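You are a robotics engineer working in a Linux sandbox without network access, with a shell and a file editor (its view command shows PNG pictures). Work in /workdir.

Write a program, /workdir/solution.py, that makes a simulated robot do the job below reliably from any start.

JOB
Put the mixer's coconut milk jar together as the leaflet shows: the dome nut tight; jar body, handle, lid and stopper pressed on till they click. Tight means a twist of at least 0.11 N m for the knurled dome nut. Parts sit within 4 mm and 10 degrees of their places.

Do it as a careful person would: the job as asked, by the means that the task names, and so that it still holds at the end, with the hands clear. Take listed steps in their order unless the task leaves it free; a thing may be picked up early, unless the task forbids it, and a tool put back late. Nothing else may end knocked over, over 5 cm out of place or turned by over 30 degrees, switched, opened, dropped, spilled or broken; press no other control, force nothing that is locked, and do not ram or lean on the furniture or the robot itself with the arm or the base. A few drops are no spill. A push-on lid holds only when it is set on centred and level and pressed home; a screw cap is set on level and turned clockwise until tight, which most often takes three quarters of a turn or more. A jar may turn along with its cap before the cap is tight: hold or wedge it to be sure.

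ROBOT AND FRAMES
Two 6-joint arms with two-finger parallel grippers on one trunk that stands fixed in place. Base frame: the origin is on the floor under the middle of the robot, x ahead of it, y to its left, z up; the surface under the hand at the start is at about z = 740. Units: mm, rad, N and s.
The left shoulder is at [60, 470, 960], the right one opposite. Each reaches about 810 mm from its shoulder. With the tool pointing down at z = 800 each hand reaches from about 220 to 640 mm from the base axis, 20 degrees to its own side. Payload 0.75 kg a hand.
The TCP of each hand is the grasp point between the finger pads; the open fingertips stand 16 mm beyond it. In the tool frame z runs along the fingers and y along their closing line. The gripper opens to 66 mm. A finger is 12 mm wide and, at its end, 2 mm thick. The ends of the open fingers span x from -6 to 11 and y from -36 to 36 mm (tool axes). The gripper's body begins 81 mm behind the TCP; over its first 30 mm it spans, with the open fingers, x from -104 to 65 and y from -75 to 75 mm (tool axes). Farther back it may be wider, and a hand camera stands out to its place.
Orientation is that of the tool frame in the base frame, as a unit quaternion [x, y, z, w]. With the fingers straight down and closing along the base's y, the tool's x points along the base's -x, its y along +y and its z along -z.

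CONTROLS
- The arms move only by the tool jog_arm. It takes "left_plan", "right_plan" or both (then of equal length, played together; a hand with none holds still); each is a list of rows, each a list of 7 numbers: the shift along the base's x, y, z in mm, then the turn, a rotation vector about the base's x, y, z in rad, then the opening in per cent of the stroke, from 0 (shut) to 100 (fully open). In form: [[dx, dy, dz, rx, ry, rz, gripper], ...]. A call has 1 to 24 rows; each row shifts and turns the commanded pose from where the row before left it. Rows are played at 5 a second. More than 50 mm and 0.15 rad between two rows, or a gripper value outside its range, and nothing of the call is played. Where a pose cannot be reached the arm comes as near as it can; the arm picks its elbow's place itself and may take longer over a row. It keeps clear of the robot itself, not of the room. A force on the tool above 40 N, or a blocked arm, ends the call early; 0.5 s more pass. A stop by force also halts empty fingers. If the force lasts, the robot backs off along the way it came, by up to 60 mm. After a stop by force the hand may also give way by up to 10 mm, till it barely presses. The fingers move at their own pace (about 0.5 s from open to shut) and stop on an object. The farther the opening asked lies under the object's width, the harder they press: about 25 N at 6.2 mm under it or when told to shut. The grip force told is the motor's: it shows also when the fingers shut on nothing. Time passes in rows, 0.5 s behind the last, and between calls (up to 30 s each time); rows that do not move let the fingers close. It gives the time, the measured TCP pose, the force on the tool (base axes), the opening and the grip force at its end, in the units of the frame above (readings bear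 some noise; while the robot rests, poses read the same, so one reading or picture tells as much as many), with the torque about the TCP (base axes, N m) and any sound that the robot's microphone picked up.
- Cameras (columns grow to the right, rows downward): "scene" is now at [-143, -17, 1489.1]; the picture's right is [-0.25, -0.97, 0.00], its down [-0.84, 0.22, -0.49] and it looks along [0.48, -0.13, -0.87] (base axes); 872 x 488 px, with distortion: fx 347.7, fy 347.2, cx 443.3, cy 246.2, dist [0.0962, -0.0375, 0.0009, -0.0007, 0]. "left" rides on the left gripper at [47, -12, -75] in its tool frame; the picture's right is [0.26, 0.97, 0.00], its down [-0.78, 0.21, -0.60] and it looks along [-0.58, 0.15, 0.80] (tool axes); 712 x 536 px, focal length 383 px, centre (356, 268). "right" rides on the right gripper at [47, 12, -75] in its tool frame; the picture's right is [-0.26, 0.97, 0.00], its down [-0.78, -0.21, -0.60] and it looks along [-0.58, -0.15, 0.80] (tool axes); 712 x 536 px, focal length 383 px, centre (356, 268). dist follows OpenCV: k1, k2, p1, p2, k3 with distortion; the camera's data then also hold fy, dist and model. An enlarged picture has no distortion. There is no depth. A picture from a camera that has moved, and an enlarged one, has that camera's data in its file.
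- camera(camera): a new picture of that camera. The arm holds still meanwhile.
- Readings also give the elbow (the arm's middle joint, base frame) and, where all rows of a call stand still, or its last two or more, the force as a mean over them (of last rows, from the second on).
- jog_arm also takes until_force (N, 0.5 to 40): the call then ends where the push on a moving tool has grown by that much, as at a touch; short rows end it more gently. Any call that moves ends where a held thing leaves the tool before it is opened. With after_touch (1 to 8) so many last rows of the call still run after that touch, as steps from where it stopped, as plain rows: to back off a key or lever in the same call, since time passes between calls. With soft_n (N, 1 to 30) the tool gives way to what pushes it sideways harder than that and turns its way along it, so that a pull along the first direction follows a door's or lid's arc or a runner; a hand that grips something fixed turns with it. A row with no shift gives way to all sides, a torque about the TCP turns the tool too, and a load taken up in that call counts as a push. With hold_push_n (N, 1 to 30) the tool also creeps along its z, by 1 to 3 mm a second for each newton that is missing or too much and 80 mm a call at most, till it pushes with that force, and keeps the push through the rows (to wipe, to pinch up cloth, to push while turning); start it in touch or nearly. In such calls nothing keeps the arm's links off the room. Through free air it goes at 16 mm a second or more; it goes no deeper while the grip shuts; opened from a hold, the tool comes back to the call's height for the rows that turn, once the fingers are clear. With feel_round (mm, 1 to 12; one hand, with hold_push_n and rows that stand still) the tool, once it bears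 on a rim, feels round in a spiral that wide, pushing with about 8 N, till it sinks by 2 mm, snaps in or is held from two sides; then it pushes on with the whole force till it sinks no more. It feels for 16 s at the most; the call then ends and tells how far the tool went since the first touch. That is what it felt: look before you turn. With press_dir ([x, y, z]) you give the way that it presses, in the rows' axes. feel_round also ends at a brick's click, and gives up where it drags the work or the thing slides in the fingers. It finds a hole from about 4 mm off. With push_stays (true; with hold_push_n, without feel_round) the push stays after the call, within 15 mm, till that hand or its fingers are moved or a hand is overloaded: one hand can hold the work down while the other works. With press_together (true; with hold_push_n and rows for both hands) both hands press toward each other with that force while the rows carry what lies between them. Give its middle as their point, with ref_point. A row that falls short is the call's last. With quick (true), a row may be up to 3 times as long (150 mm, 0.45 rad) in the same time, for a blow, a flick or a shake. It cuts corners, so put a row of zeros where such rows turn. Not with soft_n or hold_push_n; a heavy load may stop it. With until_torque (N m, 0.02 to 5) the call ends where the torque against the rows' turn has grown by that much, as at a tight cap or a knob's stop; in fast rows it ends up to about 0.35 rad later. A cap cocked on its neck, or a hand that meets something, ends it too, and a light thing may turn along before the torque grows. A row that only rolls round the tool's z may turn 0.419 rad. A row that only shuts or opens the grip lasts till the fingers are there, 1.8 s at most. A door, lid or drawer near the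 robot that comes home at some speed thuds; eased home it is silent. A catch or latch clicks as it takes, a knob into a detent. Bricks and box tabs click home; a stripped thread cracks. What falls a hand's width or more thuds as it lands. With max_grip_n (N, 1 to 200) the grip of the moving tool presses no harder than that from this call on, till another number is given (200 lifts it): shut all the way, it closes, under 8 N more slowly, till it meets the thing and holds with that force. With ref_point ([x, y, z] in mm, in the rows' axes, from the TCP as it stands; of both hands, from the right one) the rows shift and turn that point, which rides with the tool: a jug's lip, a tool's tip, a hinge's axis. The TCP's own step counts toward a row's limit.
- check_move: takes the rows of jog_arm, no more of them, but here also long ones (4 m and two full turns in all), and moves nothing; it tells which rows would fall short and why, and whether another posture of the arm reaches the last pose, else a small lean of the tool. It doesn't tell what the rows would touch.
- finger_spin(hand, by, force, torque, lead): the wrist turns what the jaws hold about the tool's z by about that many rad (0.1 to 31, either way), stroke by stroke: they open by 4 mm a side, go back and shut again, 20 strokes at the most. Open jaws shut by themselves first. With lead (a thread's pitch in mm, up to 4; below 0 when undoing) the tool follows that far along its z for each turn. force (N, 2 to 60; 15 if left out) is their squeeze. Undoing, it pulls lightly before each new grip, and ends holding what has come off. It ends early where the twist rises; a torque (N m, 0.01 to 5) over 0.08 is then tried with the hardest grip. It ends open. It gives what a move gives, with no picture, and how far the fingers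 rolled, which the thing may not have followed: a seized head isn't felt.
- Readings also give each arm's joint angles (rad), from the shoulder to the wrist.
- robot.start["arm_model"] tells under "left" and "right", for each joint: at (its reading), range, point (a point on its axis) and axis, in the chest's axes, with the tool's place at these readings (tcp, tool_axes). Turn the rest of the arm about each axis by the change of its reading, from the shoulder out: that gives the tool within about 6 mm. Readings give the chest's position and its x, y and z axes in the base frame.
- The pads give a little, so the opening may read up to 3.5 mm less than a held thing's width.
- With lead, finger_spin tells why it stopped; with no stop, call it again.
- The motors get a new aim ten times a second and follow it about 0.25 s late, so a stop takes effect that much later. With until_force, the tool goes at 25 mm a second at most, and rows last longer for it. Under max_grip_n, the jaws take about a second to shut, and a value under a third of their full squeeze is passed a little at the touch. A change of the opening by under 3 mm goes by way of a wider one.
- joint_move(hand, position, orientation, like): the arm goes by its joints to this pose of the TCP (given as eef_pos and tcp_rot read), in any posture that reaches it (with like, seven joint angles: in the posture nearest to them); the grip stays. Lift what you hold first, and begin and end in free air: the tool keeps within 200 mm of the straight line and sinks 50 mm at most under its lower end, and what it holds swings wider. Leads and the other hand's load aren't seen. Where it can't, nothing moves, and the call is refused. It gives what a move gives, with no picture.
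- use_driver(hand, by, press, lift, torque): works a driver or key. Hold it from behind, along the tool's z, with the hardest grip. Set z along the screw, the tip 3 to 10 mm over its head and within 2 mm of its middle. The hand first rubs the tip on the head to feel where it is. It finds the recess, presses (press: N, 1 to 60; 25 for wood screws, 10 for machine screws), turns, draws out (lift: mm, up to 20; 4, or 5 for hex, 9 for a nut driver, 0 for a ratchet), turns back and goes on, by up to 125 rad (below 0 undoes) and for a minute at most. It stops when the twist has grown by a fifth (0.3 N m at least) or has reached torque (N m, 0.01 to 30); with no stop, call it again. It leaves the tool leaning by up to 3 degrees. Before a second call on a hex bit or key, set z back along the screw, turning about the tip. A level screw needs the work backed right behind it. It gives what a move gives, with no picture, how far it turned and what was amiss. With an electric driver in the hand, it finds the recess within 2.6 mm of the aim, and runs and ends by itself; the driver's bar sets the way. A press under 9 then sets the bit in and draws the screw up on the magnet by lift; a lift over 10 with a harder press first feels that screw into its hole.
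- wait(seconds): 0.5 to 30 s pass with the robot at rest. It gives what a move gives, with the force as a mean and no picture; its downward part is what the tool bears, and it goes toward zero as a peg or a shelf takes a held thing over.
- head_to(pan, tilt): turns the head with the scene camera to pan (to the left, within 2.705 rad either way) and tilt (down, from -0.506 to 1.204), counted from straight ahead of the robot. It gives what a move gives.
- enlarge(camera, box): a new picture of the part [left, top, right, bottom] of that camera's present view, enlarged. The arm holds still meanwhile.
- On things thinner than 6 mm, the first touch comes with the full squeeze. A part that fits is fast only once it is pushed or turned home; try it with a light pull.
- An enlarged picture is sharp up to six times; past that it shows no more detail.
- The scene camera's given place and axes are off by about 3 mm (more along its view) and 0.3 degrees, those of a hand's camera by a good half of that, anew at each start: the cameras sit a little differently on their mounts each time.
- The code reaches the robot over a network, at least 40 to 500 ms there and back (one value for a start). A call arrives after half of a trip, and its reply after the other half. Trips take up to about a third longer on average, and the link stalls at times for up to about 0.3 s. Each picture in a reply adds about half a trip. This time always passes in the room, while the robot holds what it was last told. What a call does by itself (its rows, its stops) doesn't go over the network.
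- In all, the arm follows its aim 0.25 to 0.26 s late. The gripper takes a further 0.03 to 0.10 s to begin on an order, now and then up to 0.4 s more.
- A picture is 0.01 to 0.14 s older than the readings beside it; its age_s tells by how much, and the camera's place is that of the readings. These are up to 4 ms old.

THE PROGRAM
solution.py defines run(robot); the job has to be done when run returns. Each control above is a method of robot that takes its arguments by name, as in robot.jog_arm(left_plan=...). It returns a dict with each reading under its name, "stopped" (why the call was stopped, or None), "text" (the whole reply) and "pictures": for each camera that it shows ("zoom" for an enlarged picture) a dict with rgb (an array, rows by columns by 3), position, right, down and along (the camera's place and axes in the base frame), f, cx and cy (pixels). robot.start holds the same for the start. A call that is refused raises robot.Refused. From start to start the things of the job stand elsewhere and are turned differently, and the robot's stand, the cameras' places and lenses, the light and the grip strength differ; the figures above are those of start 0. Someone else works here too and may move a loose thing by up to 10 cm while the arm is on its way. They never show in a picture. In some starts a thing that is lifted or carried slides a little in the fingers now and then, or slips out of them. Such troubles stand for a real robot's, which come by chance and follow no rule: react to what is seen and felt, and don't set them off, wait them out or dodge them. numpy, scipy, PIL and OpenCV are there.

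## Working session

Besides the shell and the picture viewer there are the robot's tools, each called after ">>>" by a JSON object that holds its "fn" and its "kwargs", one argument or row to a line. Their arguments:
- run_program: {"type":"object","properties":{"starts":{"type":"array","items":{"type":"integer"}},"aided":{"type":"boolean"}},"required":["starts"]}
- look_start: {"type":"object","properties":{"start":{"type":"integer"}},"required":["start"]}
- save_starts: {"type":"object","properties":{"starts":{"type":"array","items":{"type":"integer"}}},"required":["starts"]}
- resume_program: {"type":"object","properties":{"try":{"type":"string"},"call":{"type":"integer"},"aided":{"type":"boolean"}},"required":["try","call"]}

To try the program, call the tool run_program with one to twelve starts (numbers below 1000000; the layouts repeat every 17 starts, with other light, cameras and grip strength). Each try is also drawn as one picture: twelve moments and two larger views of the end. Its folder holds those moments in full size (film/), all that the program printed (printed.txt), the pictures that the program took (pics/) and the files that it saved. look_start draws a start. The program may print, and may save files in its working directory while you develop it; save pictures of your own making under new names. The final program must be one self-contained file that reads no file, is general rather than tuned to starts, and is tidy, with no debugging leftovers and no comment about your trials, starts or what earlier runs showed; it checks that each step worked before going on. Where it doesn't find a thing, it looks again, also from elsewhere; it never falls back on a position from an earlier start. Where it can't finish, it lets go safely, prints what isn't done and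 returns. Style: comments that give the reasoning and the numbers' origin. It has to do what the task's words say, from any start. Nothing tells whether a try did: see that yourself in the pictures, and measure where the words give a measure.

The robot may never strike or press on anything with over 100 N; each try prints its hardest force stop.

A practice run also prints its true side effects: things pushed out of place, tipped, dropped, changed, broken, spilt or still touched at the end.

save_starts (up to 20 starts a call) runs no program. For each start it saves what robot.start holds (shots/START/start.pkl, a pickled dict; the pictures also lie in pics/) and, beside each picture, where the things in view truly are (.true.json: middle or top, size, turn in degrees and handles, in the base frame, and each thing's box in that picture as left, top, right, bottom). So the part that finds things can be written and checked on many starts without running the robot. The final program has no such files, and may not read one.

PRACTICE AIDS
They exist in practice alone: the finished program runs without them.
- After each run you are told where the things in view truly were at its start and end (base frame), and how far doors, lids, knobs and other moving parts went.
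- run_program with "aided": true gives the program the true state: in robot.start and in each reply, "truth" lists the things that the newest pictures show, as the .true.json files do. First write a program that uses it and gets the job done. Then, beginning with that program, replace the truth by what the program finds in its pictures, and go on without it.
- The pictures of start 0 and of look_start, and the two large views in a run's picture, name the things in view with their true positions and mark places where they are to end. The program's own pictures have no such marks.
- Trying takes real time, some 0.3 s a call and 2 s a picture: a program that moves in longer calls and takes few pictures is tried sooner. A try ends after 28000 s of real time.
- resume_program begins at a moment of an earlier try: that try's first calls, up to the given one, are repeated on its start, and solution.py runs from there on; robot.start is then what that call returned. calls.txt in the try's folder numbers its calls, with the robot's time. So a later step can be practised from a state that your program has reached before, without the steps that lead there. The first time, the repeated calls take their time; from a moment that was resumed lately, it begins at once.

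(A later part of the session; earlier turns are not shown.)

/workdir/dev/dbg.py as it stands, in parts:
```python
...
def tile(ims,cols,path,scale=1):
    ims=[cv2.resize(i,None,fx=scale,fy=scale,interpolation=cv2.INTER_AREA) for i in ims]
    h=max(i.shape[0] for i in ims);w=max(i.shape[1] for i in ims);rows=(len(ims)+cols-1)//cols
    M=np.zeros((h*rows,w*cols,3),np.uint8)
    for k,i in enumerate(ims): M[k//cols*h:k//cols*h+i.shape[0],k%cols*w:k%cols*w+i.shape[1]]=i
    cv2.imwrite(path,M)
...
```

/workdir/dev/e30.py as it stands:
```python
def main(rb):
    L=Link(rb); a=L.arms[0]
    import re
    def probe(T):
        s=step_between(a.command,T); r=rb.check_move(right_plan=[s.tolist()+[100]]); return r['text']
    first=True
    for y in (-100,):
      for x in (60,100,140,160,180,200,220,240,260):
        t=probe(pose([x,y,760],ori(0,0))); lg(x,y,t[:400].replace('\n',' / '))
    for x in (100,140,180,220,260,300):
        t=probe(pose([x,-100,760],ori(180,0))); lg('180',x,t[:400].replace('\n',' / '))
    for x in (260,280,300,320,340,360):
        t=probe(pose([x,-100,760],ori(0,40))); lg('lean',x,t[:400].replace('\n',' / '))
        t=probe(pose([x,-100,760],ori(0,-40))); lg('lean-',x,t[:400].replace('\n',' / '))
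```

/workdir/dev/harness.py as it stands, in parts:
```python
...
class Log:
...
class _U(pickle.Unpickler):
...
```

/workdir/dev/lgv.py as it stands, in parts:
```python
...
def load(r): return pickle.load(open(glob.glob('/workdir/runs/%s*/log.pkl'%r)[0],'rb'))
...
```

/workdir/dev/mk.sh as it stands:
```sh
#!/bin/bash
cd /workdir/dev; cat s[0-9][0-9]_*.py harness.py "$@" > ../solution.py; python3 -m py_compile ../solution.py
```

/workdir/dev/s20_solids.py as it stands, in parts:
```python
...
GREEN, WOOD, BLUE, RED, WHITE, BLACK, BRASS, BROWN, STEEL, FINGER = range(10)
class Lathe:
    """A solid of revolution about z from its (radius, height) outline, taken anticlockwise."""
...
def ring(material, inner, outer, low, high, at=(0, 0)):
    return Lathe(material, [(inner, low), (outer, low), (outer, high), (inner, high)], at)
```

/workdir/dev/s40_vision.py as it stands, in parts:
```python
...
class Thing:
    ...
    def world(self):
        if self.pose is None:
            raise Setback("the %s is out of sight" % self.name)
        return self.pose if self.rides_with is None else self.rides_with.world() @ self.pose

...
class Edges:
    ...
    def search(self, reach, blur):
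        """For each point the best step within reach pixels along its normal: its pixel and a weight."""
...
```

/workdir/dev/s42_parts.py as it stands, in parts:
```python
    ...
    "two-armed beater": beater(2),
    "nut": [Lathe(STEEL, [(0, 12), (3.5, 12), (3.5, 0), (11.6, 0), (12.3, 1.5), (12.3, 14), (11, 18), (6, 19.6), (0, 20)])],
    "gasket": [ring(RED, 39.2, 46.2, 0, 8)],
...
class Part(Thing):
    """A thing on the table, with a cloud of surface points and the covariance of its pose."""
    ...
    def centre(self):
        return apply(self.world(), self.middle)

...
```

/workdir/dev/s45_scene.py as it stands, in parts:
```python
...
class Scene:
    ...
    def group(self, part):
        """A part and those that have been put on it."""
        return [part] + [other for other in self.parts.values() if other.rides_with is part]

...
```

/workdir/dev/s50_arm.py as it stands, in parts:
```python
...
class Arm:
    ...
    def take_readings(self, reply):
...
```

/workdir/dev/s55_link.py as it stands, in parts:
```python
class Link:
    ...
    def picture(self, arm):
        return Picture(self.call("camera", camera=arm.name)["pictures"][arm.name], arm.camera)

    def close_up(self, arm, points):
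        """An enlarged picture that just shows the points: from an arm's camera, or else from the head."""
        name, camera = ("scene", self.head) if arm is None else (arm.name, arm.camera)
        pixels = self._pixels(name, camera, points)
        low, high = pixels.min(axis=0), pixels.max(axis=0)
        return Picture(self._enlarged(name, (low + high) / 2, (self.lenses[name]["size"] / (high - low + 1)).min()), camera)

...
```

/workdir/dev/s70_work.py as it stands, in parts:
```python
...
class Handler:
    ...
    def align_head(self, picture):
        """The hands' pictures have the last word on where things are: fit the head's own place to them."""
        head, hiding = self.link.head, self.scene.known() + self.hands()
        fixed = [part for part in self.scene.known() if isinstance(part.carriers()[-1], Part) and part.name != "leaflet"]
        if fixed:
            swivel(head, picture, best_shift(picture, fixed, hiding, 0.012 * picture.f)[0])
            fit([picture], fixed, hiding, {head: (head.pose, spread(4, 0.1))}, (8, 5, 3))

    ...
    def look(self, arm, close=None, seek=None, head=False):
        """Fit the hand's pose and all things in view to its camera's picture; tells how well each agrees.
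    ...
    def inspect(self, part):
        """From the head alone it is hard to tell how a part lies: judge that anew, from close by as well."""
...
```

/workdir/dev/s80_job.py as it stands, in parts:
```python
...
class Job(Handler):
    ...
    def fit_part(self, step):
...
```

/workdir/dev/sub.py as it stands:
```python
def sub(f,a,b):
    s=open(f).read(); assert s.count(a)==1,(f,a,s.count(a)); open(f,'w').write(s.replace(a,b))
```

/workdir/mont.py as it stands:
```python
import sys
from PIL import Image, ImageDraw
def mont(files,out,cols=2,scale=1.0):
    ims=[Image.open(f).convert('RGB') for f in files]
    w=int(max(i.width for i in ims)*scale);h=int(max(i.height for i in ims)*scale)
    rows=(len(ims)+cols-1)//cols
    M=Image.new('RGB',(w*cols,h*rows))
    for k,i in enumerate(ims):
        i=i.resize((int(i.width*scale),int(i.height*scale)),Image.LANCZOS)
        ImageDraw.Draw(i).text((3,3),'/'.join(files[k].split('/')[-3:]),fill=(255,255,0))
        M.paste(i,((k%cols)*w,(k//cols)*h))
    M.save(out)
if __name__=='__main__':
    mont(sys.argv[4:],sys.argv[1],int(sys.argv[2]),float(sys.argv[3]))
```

View /tmp/m.png

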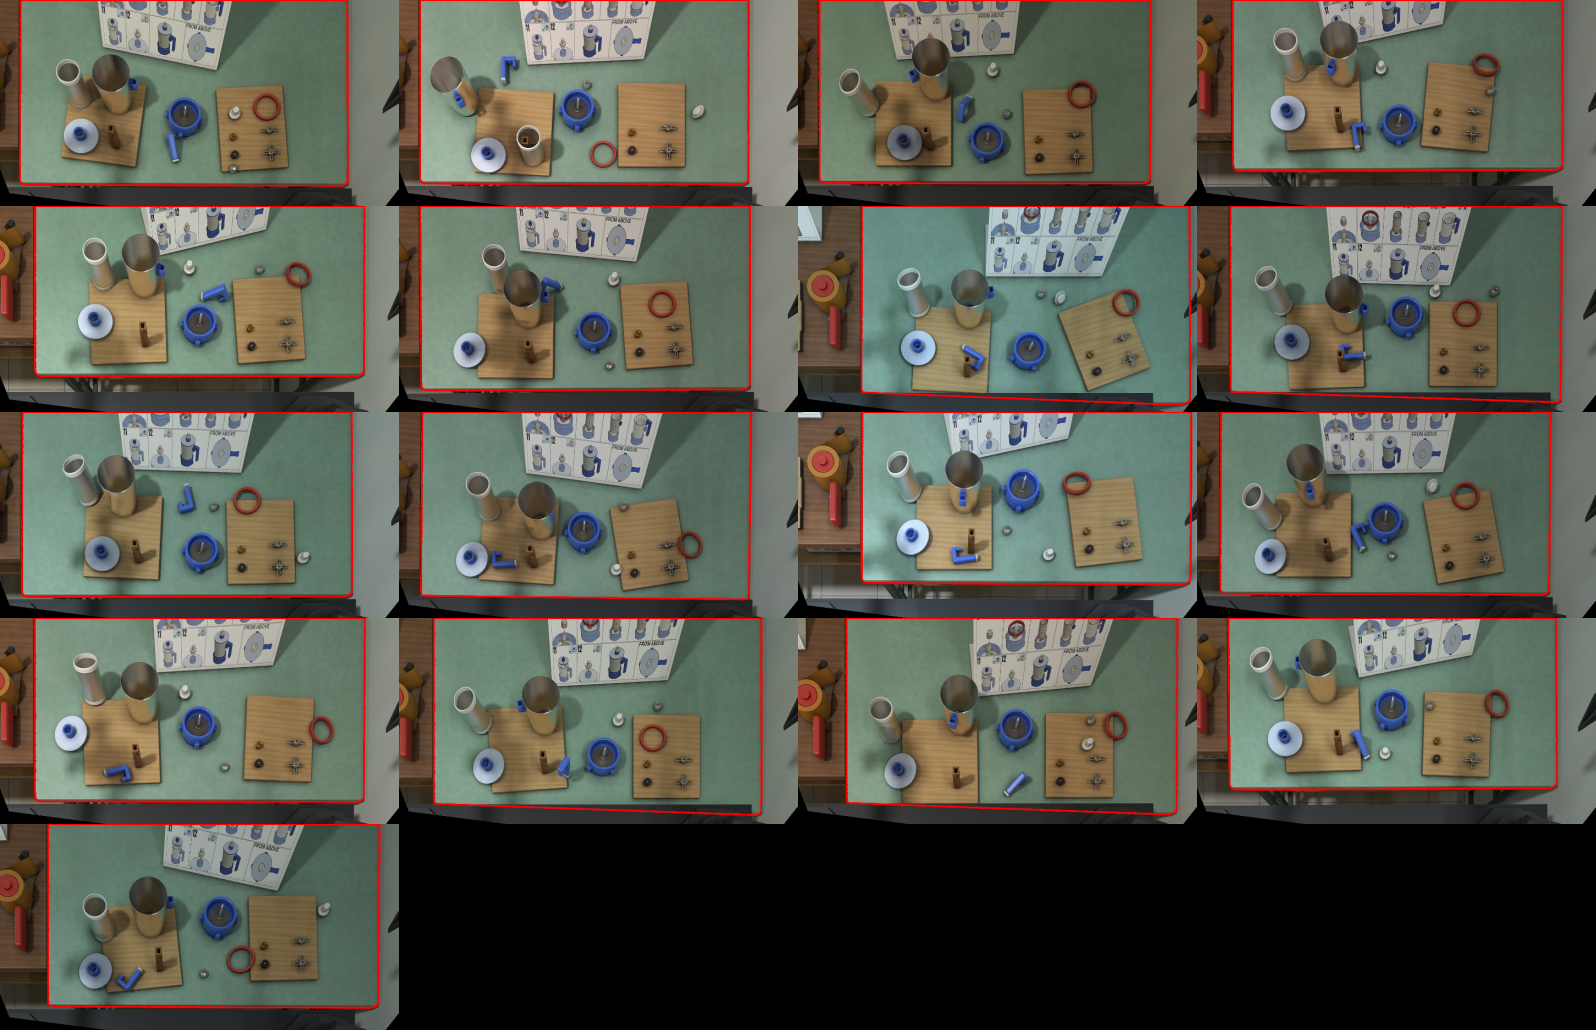

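>>> {"fn": "run_program", "kwargs": {
  "starts": [17]
}}

```text
start 17: the program crashed; ended at 3 s after 3 calls; force stops 0; side effects: none; picture: runs/043_start17/film.png
truly, at the start (base frame, mm): jar foot middle [456.0, -72.0, 779.0], turned -103.0 degrees; black seal bush middle [328.0, -251.0, 763.0], turned -86.0 degrees; four-armed beater middle [337.0, -380.0, 763.0], turned -86.0 degrees; brass spacer middle [393.0, -246.0, 763.0], turned -86.0 degrees; two-armed beater middle [417.0, -375.0, 763.0], turned -86.0 degrees; red gasket middle [503.0, -368.0, 756.0], turned -108.0 degrees; filter sleeve middle [534.0, 298.0, 801.0], turned 103.0 degrees; knurled dome nut middle [282.0, -247.0, 762.0], turned -24.0 degrees; jar body middle [520.0, 152.0, 804.0], turned -97.0 degrees; jar handle middle [355.0, -30.0, 755.0], turned -164.0 degrees; milk jar lid middle [392.0, 292.0, 767.0], turned -97.0 degrees; white stopper middle [473.0, -250.0, 768.0], turned -171.0 degrees; beater parts board middle [433.0, -319.0, 753.0], turned -86.0 degrees; jar parts board middle [458.0, 216.0, 788.0], turned -97.0 degrees
truly, at the end (base frame, mm): jar foot middle [456.0, -72.0, 779.0], turned -103.0 degrees; black seal bush middle [328.0, -251.0, 763.0], turned -86.0 degrees; four-armed beater middle [337.0, -380.0, 763.0], turned -86.0 degrees; brass spacer middle [393.0, -246.0, 763.0], turned -86.0 degrees; two-armed beater middle [417.0, -375.0, 763.0], turned -86.0 degrees; red gasket middle [503.0, -368.0, 756.0], turned -108.0 degrees; filter sleeve middle [534.0, 298.0, 801.0], turned 103.0 degrees; knurled dome nut middle [282.0, -247.0, 762.0], turned -24.0 degrees; jar body middle [520.0, 152.0, 804.0], turned -97.0 degrees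; jar handle middle [355.0, -30.0, 755.0], turned -164.0 degrees; milk jar lid middle [392.0, 292.0, 767.0], turned -97.0 degrees; white stopper middle [473.0, -250.0, 768.0], turned -171.0 degrees; beater parts board middle [433.0, -319.0, 753.0], turned -86.0 degrees; jar parts board middle [458.0, 216.0, 788.0], turned -97.0 degrees
Traceback (most recent call last):
  File "solution.py", line 2144, in run
    try: main(RB)
         ~~~~^^^^
  File "solution.py", line 2155, in main
    t=probe(pose([x,y,760],ori(0,0))); lg(x,y,t[:400].replace('\n',' / '))
                                       ^^
NameError: name 'lg' is not defined

During handling of the above exception, another exception occurred:

Traceback (most recent call last):
  File "solution.py", line 2145, in run
    except Exception as e: lg(traceback.format_exc()); print('EXC',repr(e)[:200])
                           ^^
NameError: name 'lg' is not defined
```

```bash
cd /workdir/dev; sed -i '1i def lg(*a): print(*a,file=open("log.txt","a"))' e30.py; ./mk.sh e30.py
```

```text
(no output)
```

>>> {"fn": "run_program", "kwargs": {
  "starts": [17]
}}

```text
start 17: the program ran to its end; ended at 10 s after 29 calls; force stops 0; side effects: none; picture: runs/044_start17/film.png
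truly, at the start (base frame, mm): jar foot middle [456.0, -72.0, 779.0], turned -103.0 degrees; black seal bush middle [328.0, -251.0, 763.0], turned -86.0 degrees; four-armed beater middle [337.0, -380.0, 763.0], turned -86.0 degrees; brass spacer middle [393.0, -246.0, 763.0], turned -86.0 degrees; two-armed beater middle [417.0, -375.0, 763.0], turned -86.0 degrees; red gasket middle [503.0, -368.0, 756.0], turned -108.0 degrees; filter sleeve middle [534.0, 298.0, 801.0], turned 103.0 degrees; knurled dome nut middle [282.0, -247.0, 762.0], turned -24.0 degrees; jar body middle [520.0, 152.0, 804.0], turned -97.0 degrees; jar handle middle [355.0, -30.0, 755.0], turned -164.0 degrees; milk jar lid middle [392.0, 292.0, 767.0], turned -97.0 degrees; white stopper middle [473.0, -250.0, 768.0], turned -171.0 degrees; beater parts board middle [433.0, -319.0, 753.0], turned -86.0 degrees; jar parts board middle [458.0, 216.0, 788.0], turned -97.0 degrees
truly, at the end (base frame, mm): jar foot middle [456.0, -72.0, 779.0], turned -103.0 degrees; black seal bush middle [328.0, -251.0, 763.0], turned -86.0 degrees; four-armed beater middle [337.0, -380.0, 763.0], turned -86.0 degrees; brass spacer middle [393.0, -246.0, 763.0], turned -86.0 degrees; two-armed beater middle [417.0, -375.0, 763.0], turned -86.0 degrees; red gasket middle [503.0, -368.0, 756.0], turned -108.0 degrees; filter sleeve middle [534.0, 298.0, 801.0], turned 103.0 degrees; knurled dome nut middle [282.0, -247.0, 762.0], turned -24.0 degrees; jar body middle [520.0, 152.0, 804.0], turned -97.0 degrees; jar handle middle [355.0, -30.0, 755.0], turned -164.0 degrees; milk jar lid middle [392.0, 292.0, 767.0], turned -97.0 degrees; white stopper middle [473.0, -250.0, 768.0], turned -171.0 degrees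; beater parts board middle [433.0, -319.0, 753.0], turned -86.0 degrees; jar parts board middle [458.0, 216.0, 788.0], turned -97.0 degrees
```

```bash
cd /workdir/runs; cut -c1-260 044_start17/log.txt
```

```text
60 -100 right hand would fall short: row 1 (row 1: the arm would meet the robot's body; short by 156.0 mm and 0.0 rad; no clear posture reaches the last pose from here)
100 -100 right hand would fall short: row 1 (row 1: the arm would meet the robot's body; short by 129.0 mm and 0.0 rad; no clear posture reaches the last pose from here)
140 -100 right hand would fall short: row 1 (row 1: the arm would meet the robot's body; short by 85.0 mm and 0.0 rad; no clear posture reaches the last pose from here)
160 -100 right hand would fall short: row 1 (row 1: the arm would meet the robot's body; short by 61.0 mm and 0.0 rad; no clear posture reaches the last pose from here)
180 -100 right hand would fall short: row 1 (row 1: the arm would meet the robot's body; short by 44.0 mm and 0.0 rad; no clear posture reaches the last pose from here)
200 -100 right hand would fall short: row 1 (row 1: the arm would meet the robot's body; short by 13.0 mm and 0.0 rad; no clear posture reaches the last pose from here; it does with the tool turned by [0.0, 0.262, 0.0] rad about the base axes)
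220 -100 right hand would fall short: row 1 (row 1: the arm would meet the robot's body; short by 10.0 mm and 0.0 rad; no clear posture reaches the last pose from here; it does with the tool turned by [-0.192, 0.192, 0.0] rad about the base axes)
240 -100 every row is in reach
260 -100 every row is in reach
180 100 right hand would fall short: row 1 (row 1: the arm would meet the robot's body; short by 142.0 mm and 1.204 rad; no clear posture reaches the last pose from here)
180 140 right hand would fall short: row 1 (row 1: the arm would meet the robot's body; short by 118.0 mm and 1.065 rad; no clear posture reaches the last pose from here)
180 180 right hand would fall short: row 1 (row 1: the arm would meet the robot's body; short by 77.0 mm and 0.733 rad; no clear posture reaches the last pose from here)
180 220 every row is in reach
180 260 every row is in reach
180 300 every row is in reach
lean 260 right hand would fall short: row 1 (row 1: the arm would meet the robot's body; short by 51.0 mm and 0.122 rad; no clear posture reaches the last pose from here; it does with the tool turned by [0.0, 0.524, 0.0] rad about the base axes)
lean- 260 every row is in reach
lean 280 every row is in reach
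lean- 280 every row is in reach
lean 300 every row is in reach
lean- 300 every row is in reach
lean 320 every row is in reach
lean- 320 every row is in reach
lean 340 every row is in reach
lean- 340 every row is in reach
lean 360 every row is in reach
lean- 360 every row is in reach
```

```bash
cd /workdir/runs; python3 - <<'E'
import pickle,collections,re
for s in (17,18,19,20,24,31):
    L=pickle.load(open(f'042_start{s}/log.pkl','rb'))
    o=[(i,re.search(r'\((row.*?)\)',l).group(1)[:70]) for i,(n,k,r) in enumerate(L) for l in r.get('text','').split('\n') if 'out of reach' in l]
    print(s,len(o),o[:4])
E
cd 042_start19; python3 ../../mont.py /tmp/m.png 1 0.9 look058.jpg look059.jpg look095.jpg; sed -n '/L58/,+3p' log.txt | cut -c1-200
```

```text
17 0 []
18 0 []
19 15 [(549, "row 1: the arm would meet the robot's body; short by 3.0 mm and 0.0 ra"), (561, "row 9: the arm would meet the robot's body; short by 3.0 mm and 0.0 ra"), (579, "row 15: the arm would meet the robot's body; short by 3.0 mm and 0.0 r"), (597, "row 20: the arm would meet the robot's body; short by 3.0 mm and 0.0 r")]
20 0 []
24 0 []
31 0 []
 INSPECT L58 #233 4s nut [ 477. -156.  750.] y0 t0 -> [ 475. -152.  752.] y-101 t90 ['0.35 t91', '0.26 t5', '0.28 t6', '0.28 t6']  TRUE me nut [470, -154, 752] y-4.0 t86
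 PLAN nut 1.6s cost 27.2 [('r', 638, 0, 0, [515.0, -231.0], [1.0, 0.0, 0.0]), ('r', 231, 50, 40, [460.0, -300.0], [0.0, 0.0, 1.0]), ('r', 157, 0, 0, [303.0, -44.0], [0.0, 0.0, 1.0])]
  L59 #236 r 0.4mm 0.1d | foot 0.96/12 0.3mm 1.1d | nut 0.16/166 4.8mm 0.7d  
SETBACK #236 the nut is not where it was @ ['fit_part', 'fetch', 'take', 'expect']
```

View /tmp/m.png

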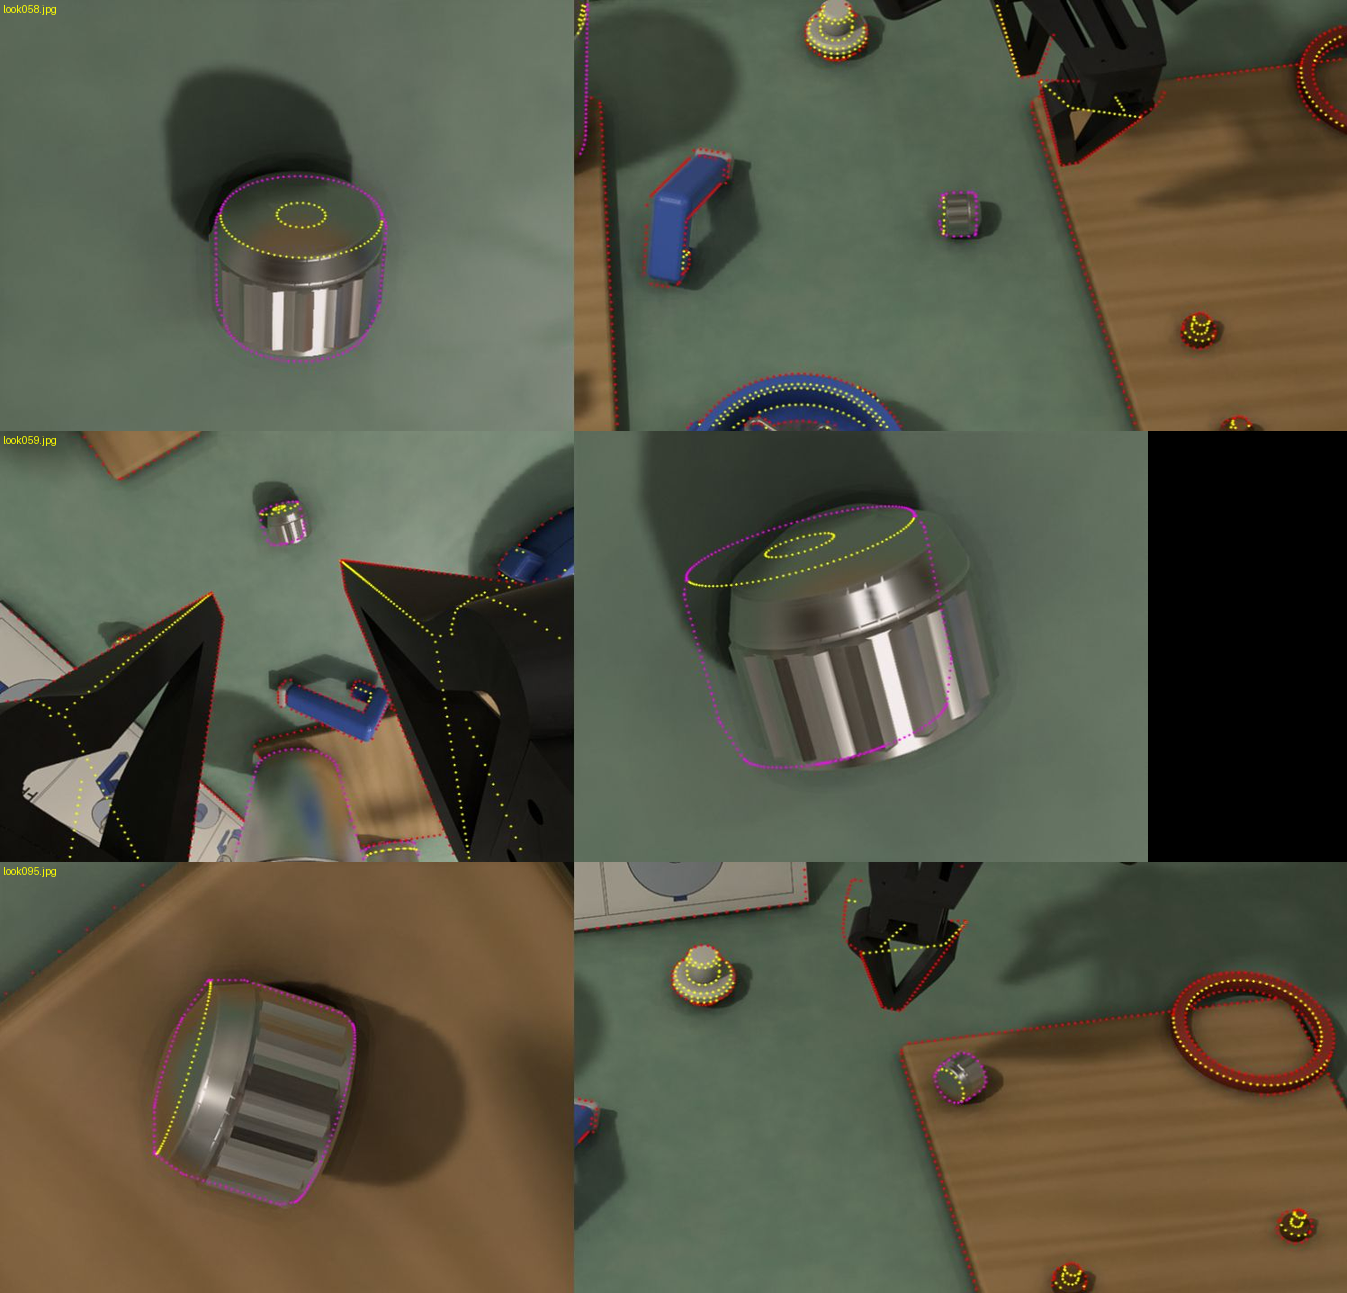

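```bash
cd /workdir/runs; sed -n '/===== nut/,$p' 042_start24/log.txt | grep -v '^\[cp' | cut -c1-200 | head -12; grep -n "INSPECT.* nut" 042_start17/log.txt | head -2 | cut -c1-150; n=$(grep "INSPECT.* nut" 042_start24/log.txt | head -1 | sed 's/.*L\([0-9]*\) .*/\1/'); python3 ../mont.py /tmp/m.png 1 0.9 042_start19/look103.jpg 042_start19/look104.jpg 042_start24/look0$n.jpg
```

```text
===== nut #213 t257
  L55 #215 r 1.0mm 0.2d | nut 0.21/22 0.3mm 0.0d  
 INSPECT L56 #218 3s nut [ 582. -476.  750.] y0 t0 -> [ 575. -474.  750.] y174 t180 ['0.54 t175', '0.54 t175', '0.34 t2', '0.34 t2']  TRUE me nut [573, -474, 750] y150.0 t180
SETBACK #218 no hand has a way to bring the nut to its place @ ['fit_part', 'fetch', 'plan']
SURVEY L57 #227 foot [ 297. -109.  779.] y16 t0; nut [ 577. -474.  750.] y174 t180; gasket [ 496. -372.  754.] y6 t1; sleeve [527. 290. 798.] y-16 t6; body [465.  43. 804.] y-111 t0; handle [354.  30.
===== nut #227 t278
  L58 #229 r 1.9mm 0.4d | nut 0.63/26 1.3mm 0.0d  
 INSPECT L59 #232 3s nut [ 576. -475.  750.] y174 t180 -> [ 576. -475.  750.] y174 t180 ['0.54 t177', '0.55 t176', '0.55 t176', '0.46 t2']  TRUE me nut [573, -474, 750] y150.0 t180
SETBACK #232 no hand has a way to bring the nut to its place @ ['fit_part', 'fetch', 'plan']
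SURVEY L60 #241 foot [ 297. -109.  779.] y16 t0; nut [ 578. -475.  750.] y174 t180; gasket [ 497. -373.  754.] y3 t1; sleeve [527. 290. 798.] y-19 t6; body [465.  43. 804.] y-111 t0; handle [354.  30.
===== nut #241 t301
  L61 #243 r 1.4mm 0.3d | nut 0.65/25 1.4mm 0.0d  
100: INSPECT L68 #269 4s nut [ 279. -245.  760.] y-2 t2 -> [ 279. -245.  761.] y1 t1 ['0.65 t1', '0.64 t1', '0.65 t1', '0.63 t1']  TRUE me nut [281, -
142: INSPECT L88 #397 3s nut [ 359. -122.  817.] y-162 t0 -> [ 359. -122.  816.] y-162 t1 ['0.73 t1', '0.00 t0', '0.00 t0', '0.00 t0']  TRUE me nut [3
```

View /tmp/m.png

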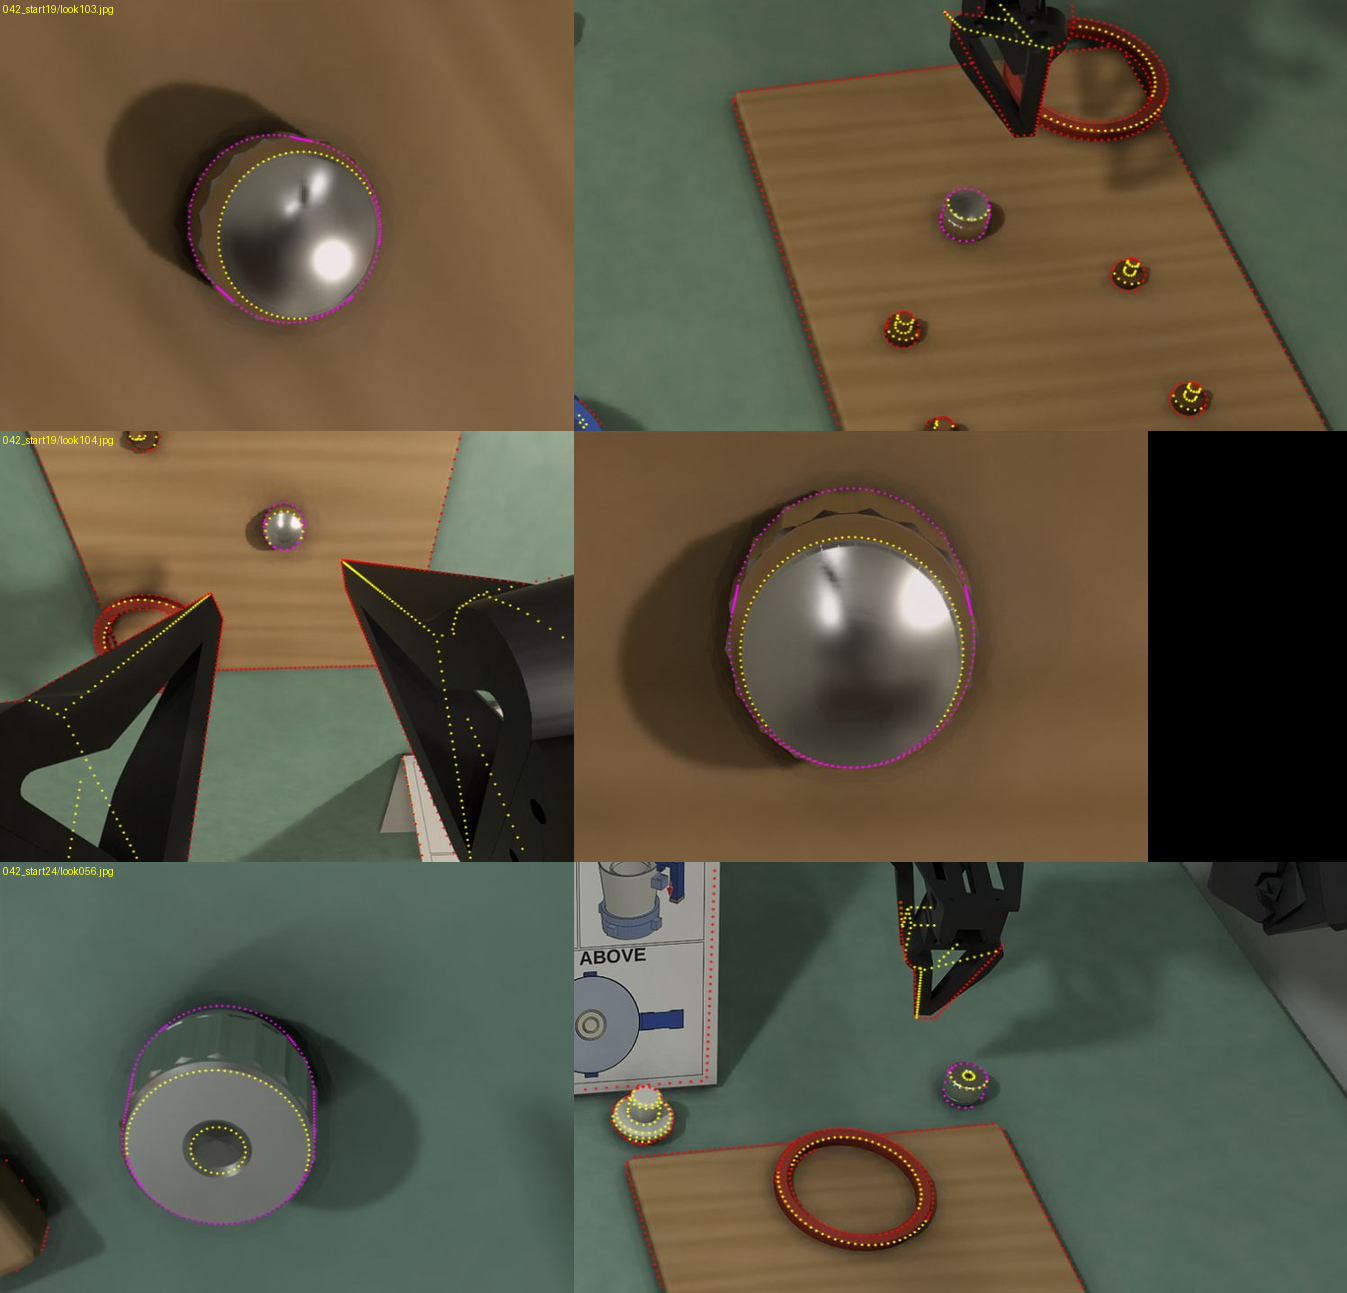

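```bash
cd /workdir/dev; cat > rp.py <<'E'
# offline replay: exec this, then H=resume('042_start19','nut'); H.fit_part(...) etc. Output goes to /tmp/rp
import glob,os,sys,shutil
shutil.rmtree('/tmp/rp',ignore_errors=True); os.makedirs('/tmp/rp'); os.chdir('/tmp/rp')
exec(''.join(open(f).read() for f in sorted(glob.glob('/workdir/dev/s[0-9][0-9]_*.py'))+['/workdir/dev/harness.py','/workdir/dev/x2.py']))
class Ended(Exception): pass
class Replay:
    class Refused(Exception): pass
    def __init__(s,run):
        d='/workdir/runs/%s/'%run; s.L=pickle.load(open(d+'log.pkl','rb')); P=[p for p in sorted(glob.glob(d+'pics/*.png'),key=lambda p:int(os.path.basename(p).split('_')[0])) if '/000_' not in p]
        I=[i for i,(n,k,r) in enumerate(s.L) if i and r['pictures']]; s.pic=dict(zip(I[::-1],P[::-1])); s.i=0; s.d=d
        s.start=s.L[0][2]
        for c,p in s.start['pictures'].items():
            if os.path.exists(d+'pics/000_%s.png'%c): p['rgb']=cv2.imread(d+'pics/000_%s.png'%c)[:,:,::-1].copy()
    def __getattr__(s,n):
        def f(**k):
            # moves may differ in number; pictures must come in order
            j=s.i+1
            if n in('camera','enlarge'):
                while j<len(s.L) and s.L[j][0] not in('camera','enlarge'):
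                    j+=1
                    for a in HH[0].arms: a.take_readings(s.L[j-1][2])
                if j>=len(s.L) or s.L[j][0]!=n or s.L[j][1]['camera']!=k['camera']: raise Ended('%d: %s %s'%(j,n,k))
            elif j>=len(s.L): raise Ended('end')
            elif s.L[j][0]!=n: return dict(s.L[s.i][2],heard=None)
            s.i=j; r=dict(s.L[j][2])
            if j in s.pic: r['pictures']={c:dict(p,rgb=cv2.imread(s.pic[j])[:,:,::-1].copy()) for c,p in r['pictures'].items()}
            return r
        return f
def resume(run,name,base=0):
    global RB
    R=Replay(run); RB=Log(R); RB.count=lambda: R.i+base
    n,state=_U(open(R.d+'cp_%s.pkl'%name,'rb')).load(); R.i=n-base; RB.last=R.L[R.i][2]; H=HH[0]=state[1]
    for p in H.scene.parts.values():
        fresh=Part(p.name)
        for k,v in vars(fresh).items():
            if k not in('pose','rides_with','spread'): setattr(p,k,v)
    for o,f in ((H.scene,Scene()),):
        for k,v in vars(f).items(): vars(o).setdefault(k,v)
    return H
def checkpoint(*a): pass
def show(): LOGF.flush(); print(''.join(l[:230].rstrip()+'\n' for l in open('/tmp/rp/log.txt')))
E
cp s42_parts.py old/s42_c7.py; cp s45_scene.py old/s45_c7.py; cp s60_plan.py old/s60_c7.py; cp s70_work.py old/s70_c7.py; cp s80_job.py old/s80_c7.py; cp s50_arm.py old/s50_c7.py; cp s40_vision.py old/s40_c7.py
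python3 - <<'E'
exec(open('/workdir/dev/sub.py').read())
sub('s42_parts.py','''    "nut": [Lathe(STEEL, [(0, 12), (3.5, 12), (3.5, 0), (11.6, 0), (12.3, 1.5), (12.3, 14), (11, 18), (6, 19.6), (0, 20)])],''',
'''    "nut": [Lathe(STEEL, [(0, 12), (3.8, 12), (3.8, 0), (11.9, 0), (12, 13.4), (10.8, 18.1), (6, 19.5), (0, 20)]),
            ring(STEEL, 11.5, 12.4, 1.8, 13)],''')
E
cat > r1.py <<'E'
exec(open('/workdir/dev/rp.py').read())
H=resume('042_start19','nut'); nut=H.scene['nut']; R=RB.r
for start in (230,247,264,281):
    R.i=start-2
    H.scene['nut'].refuted=[]
    try:
        H.inspect(nut); R.i=start+4
        for a in H.arms: a.take_readings(R.L[R.i][2])
        H.look(H.arms[0],close=nut,seek=nut)
    except (Ended,Setback) as e: print(repr(e))
show()
E
OMP_NUM_THREADS=1 python3 r1.py; cd /tmp/rp; python3 /workdir/mont.py /tmp/m.png 2 0.6 look002.jpg look003.jpg look005.jpg look006.jpg look008.jpg look009.jpg look011.jpg look012.jpg
```

```text
Setback('the nut is not where it was')
Ended("249: camera {'camera': 'right'}")
Setback('the nut is not where it was')
Ended("283: camera {'camera': 'right'}")
  L1 #230 r 0.9mm 0.3d |
 INSPECT L2 #233 3s nut [ 477. -156.  750.] y0 t0 -> NONE ['0.22 t1', '0.22 t2', '0.24 t177', '0.20 t93']  TRUE me nut [470, -154, 752] y-4.0 t86
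  L3 #247 r 0.3mm 0.1d |
 INSPECT L4 #248 5s nut NONE -> [ 476. -152.  750.] y0 t0 ['0.28 t1', '0.27 t1', '0.30 t90', '0.26 t89']  TRUE me nut [470, -154, 752] y-4.0 t86
  L5 #264 r 0.2mm 0.0d |
 INSPECT L6 #267 3s nut [ 476. -152.  750.] y0 t0 -> NONE ['0.22 t1', '0.26 t88', '0.23 t10', '0.23 t86']  TRUE me nut [470, -154, 752] y-4.0 t86
  L7 #281 r 0.1mm 0.1d |
 INSPECT L8 #282 3s nut NONE -> [ 476. -152.  750.] y0 t0 ['0.27 t1', '0.31 t89', '0.26 t1', '0.23 t89']  TRUE me nut [470, -154, 752] y-4.0 t86
Traceback (most recent call last):
  File "/workdir/mont.py", line 14, in <module>
    mont(sys.argv[4:],sys.argv[1],int(sys.argv[2]),float(sys.argv[3]))
    ~~~~^^^^^^^^^^^^^^^^^^^^^^^^^^^^^^^^^^^^^^^^^^^^^^^^^^^^^^^^^^^^^^
  File "/workdir/mont.py", line 4, in mont
    ims=[Image.open(f).convert('RGB') for f in files]
         ~~~~~~~~~~^^^
FileNotFoundError: [Errno 2] No such file or directory: 'look009.jpg'
```

View /tmp/m.png

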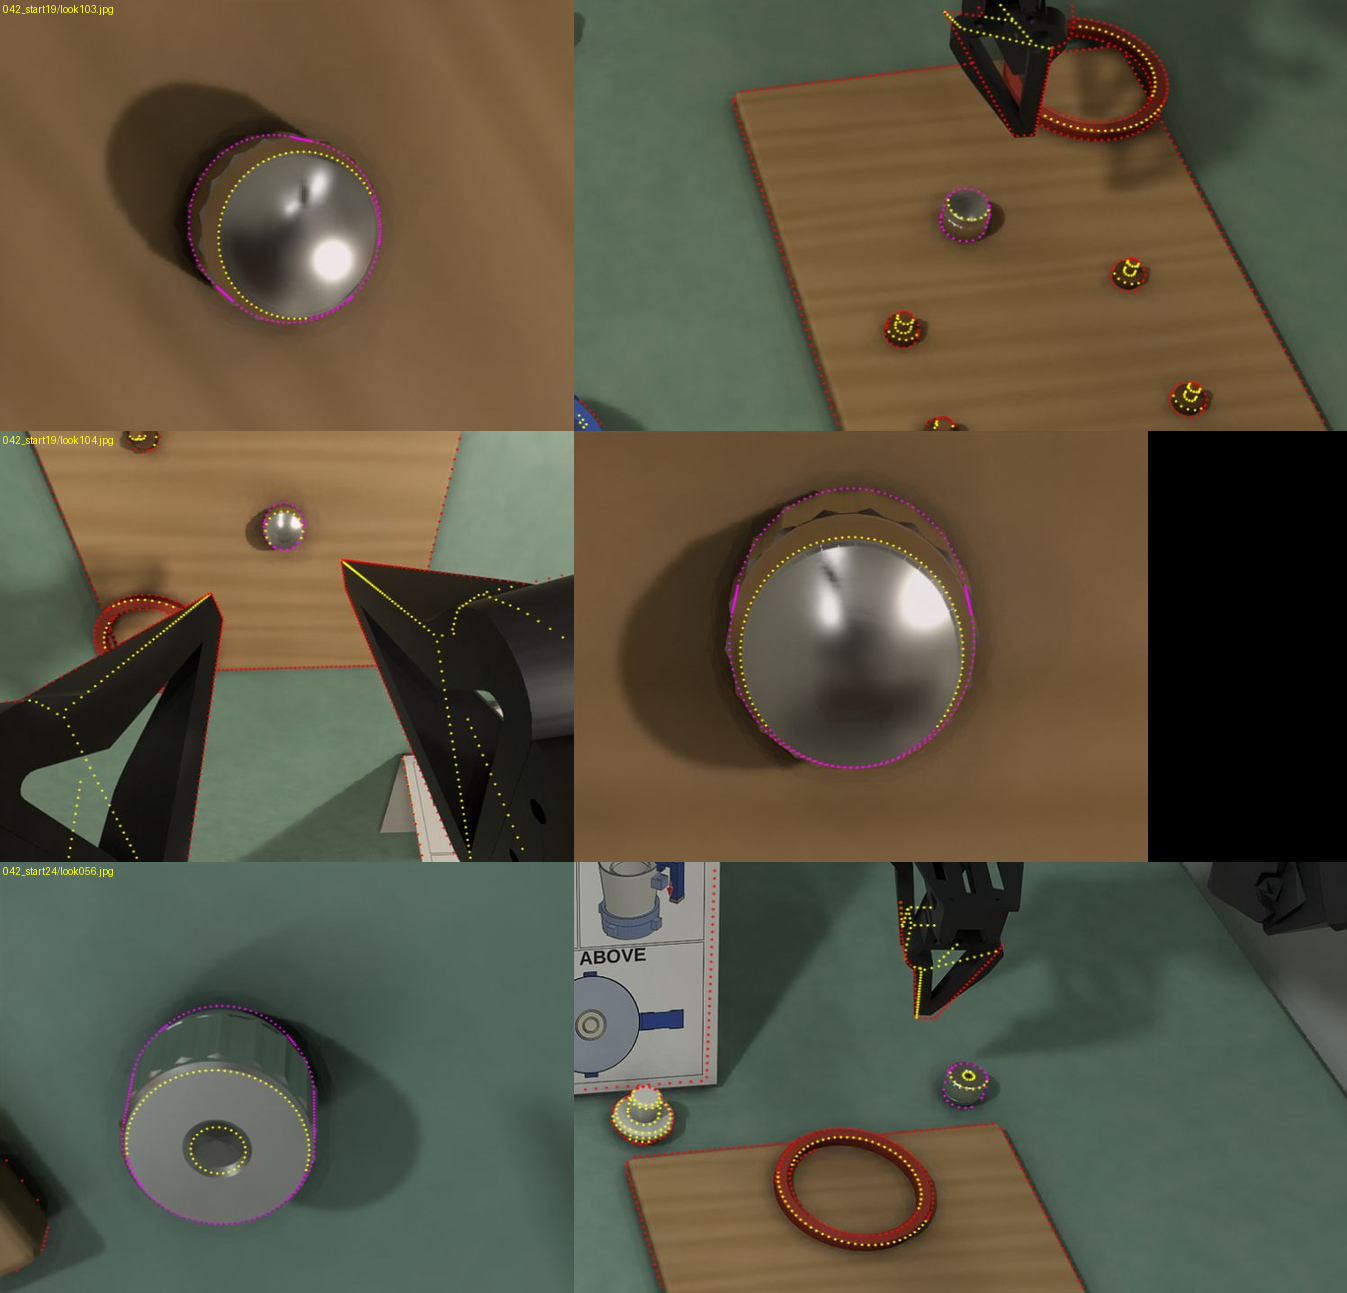

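```bash
cd /workdir/dev; cat > n1.py <<'E'
# collect nut picture sets with aligned cameras
exec(open('/workdir/dev/rp.py').read())
S=[]
def grab(run,start,label,cp='nut'):
    H=resume(run,cp); R=RB.r; nut=H.scene['nut']; R.i=start-1
    t=[x for x in (R.L[start+3][2]['truth']['things'] if isinstance(R.L[start+3][2]['truth'],dict) else R.L[start+3][2]['truth']) if 'nut' in x['name']][0]
    nut.pose=None; arm=H.arms[0]
    for a in H.arms: a.take_readings(R.L[start][2])
    for i in range(3): R.i=start-1; H.look(arm)
    wide,near,far=H.link.picture(arm),H.link.close_up(arm,np.ones((1,3))),H.link.close_up(None,np.ones((1,3))); H.align_head(far)
    d=lambda p:dict(rgb=p.rgb,f=p.f,cx=p.centre[0]+.5,cy=p.centre[1]+.5,pose=p.camera.pose)
    S.append((label,d(wide),d(near),d(far),t,{n:p.world() for n,p in H.scene.parts.items() if p.pose is not None})); print(label,t['centre'],t['yaw'],t['tilt'])
for s in (230,247,310,327,344,372): grab('042_start19',s,'lying')
grab('042_start19',400,'up'); grab('042_start24',215,'down'); grab('042_start24',229,'down'); grab('042_start31',209,'up'); grab('042_start17',266,'up')
pickle.dump(S,open('/workdir/dev/nuts.pkl','wb'))
tile([cv2.resize(s[k]['rgb'][:,:,::-1],(400,300)) for s in S for k in (2,3)],6,'/tmp/m.png',0.7)
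E
OMP_NUM_THREADS=1 python3 n1.py
```

```text
Traceback (most recent call last):
  File "/workdir/dev/n1.py", line 13, in <module>
    for s in (230,247,310,327,344,372): grab('042_start19',s,'lying')
                                        ~~~~^^^^^^^^^^^^^^^^^^^^^^^^^
  File "/workdir/dev/n1.py", line 8, in grab
    for a in H.arms: a.take_readings(R.L[start][2])
                     ~~~~~~~~~~~~~~~^^^^^^^^^^^^^^^
  File "<string>", line 1003, in take_readings
KeyError: 'right_joint angles'
```

View /tmp/m.png

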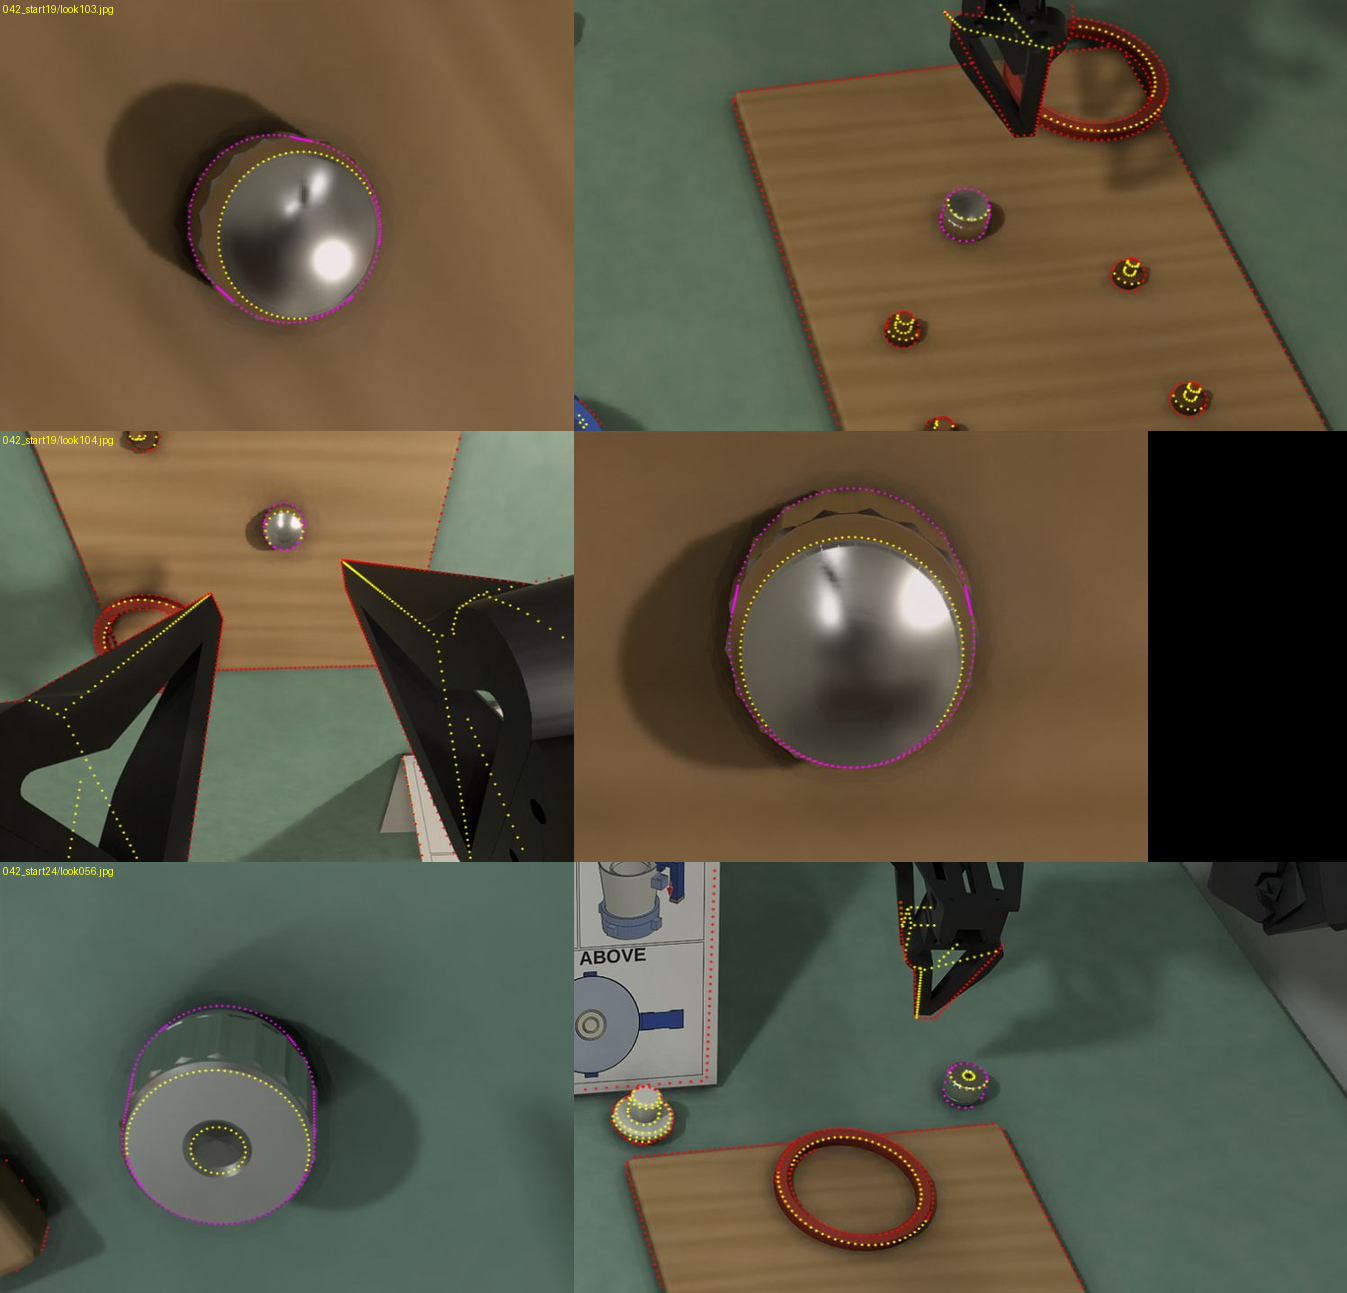

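```bash
cd /workdir/dev; rm -f /tmp/m.png; sed -i 's/a.take_readings(R.L\[start\]\[2\])/a.take_readings(R.L[start-1][2])/' n1.py; OMP_NUM_THREADS=1 python3 n1.py
```

```text
lying [470.0, -154.0, 752.0] -4.0 86
lying [470.0, -154.0, 752.0] -4.0 86
lying [408.0, -133.0, 752.0] -119.0 86
lying [408.0, -133.0, 752.0] -119.0 86
lying [408.0, -133.0, 752.0] -119.0 86
lying [513.0, -234.0, 764.0] -145.0 86
up [440.0, -315.0, 762.0] -38.0 0
down [573.0, -474.0, 750.0] 150.0 180
down [573.0, -474.0, 750.0] 150.0 180
up [502.0, -448.0, 762.0] 5.0 0
up [281.0, -248.0, 762.0] -24.0 0
```

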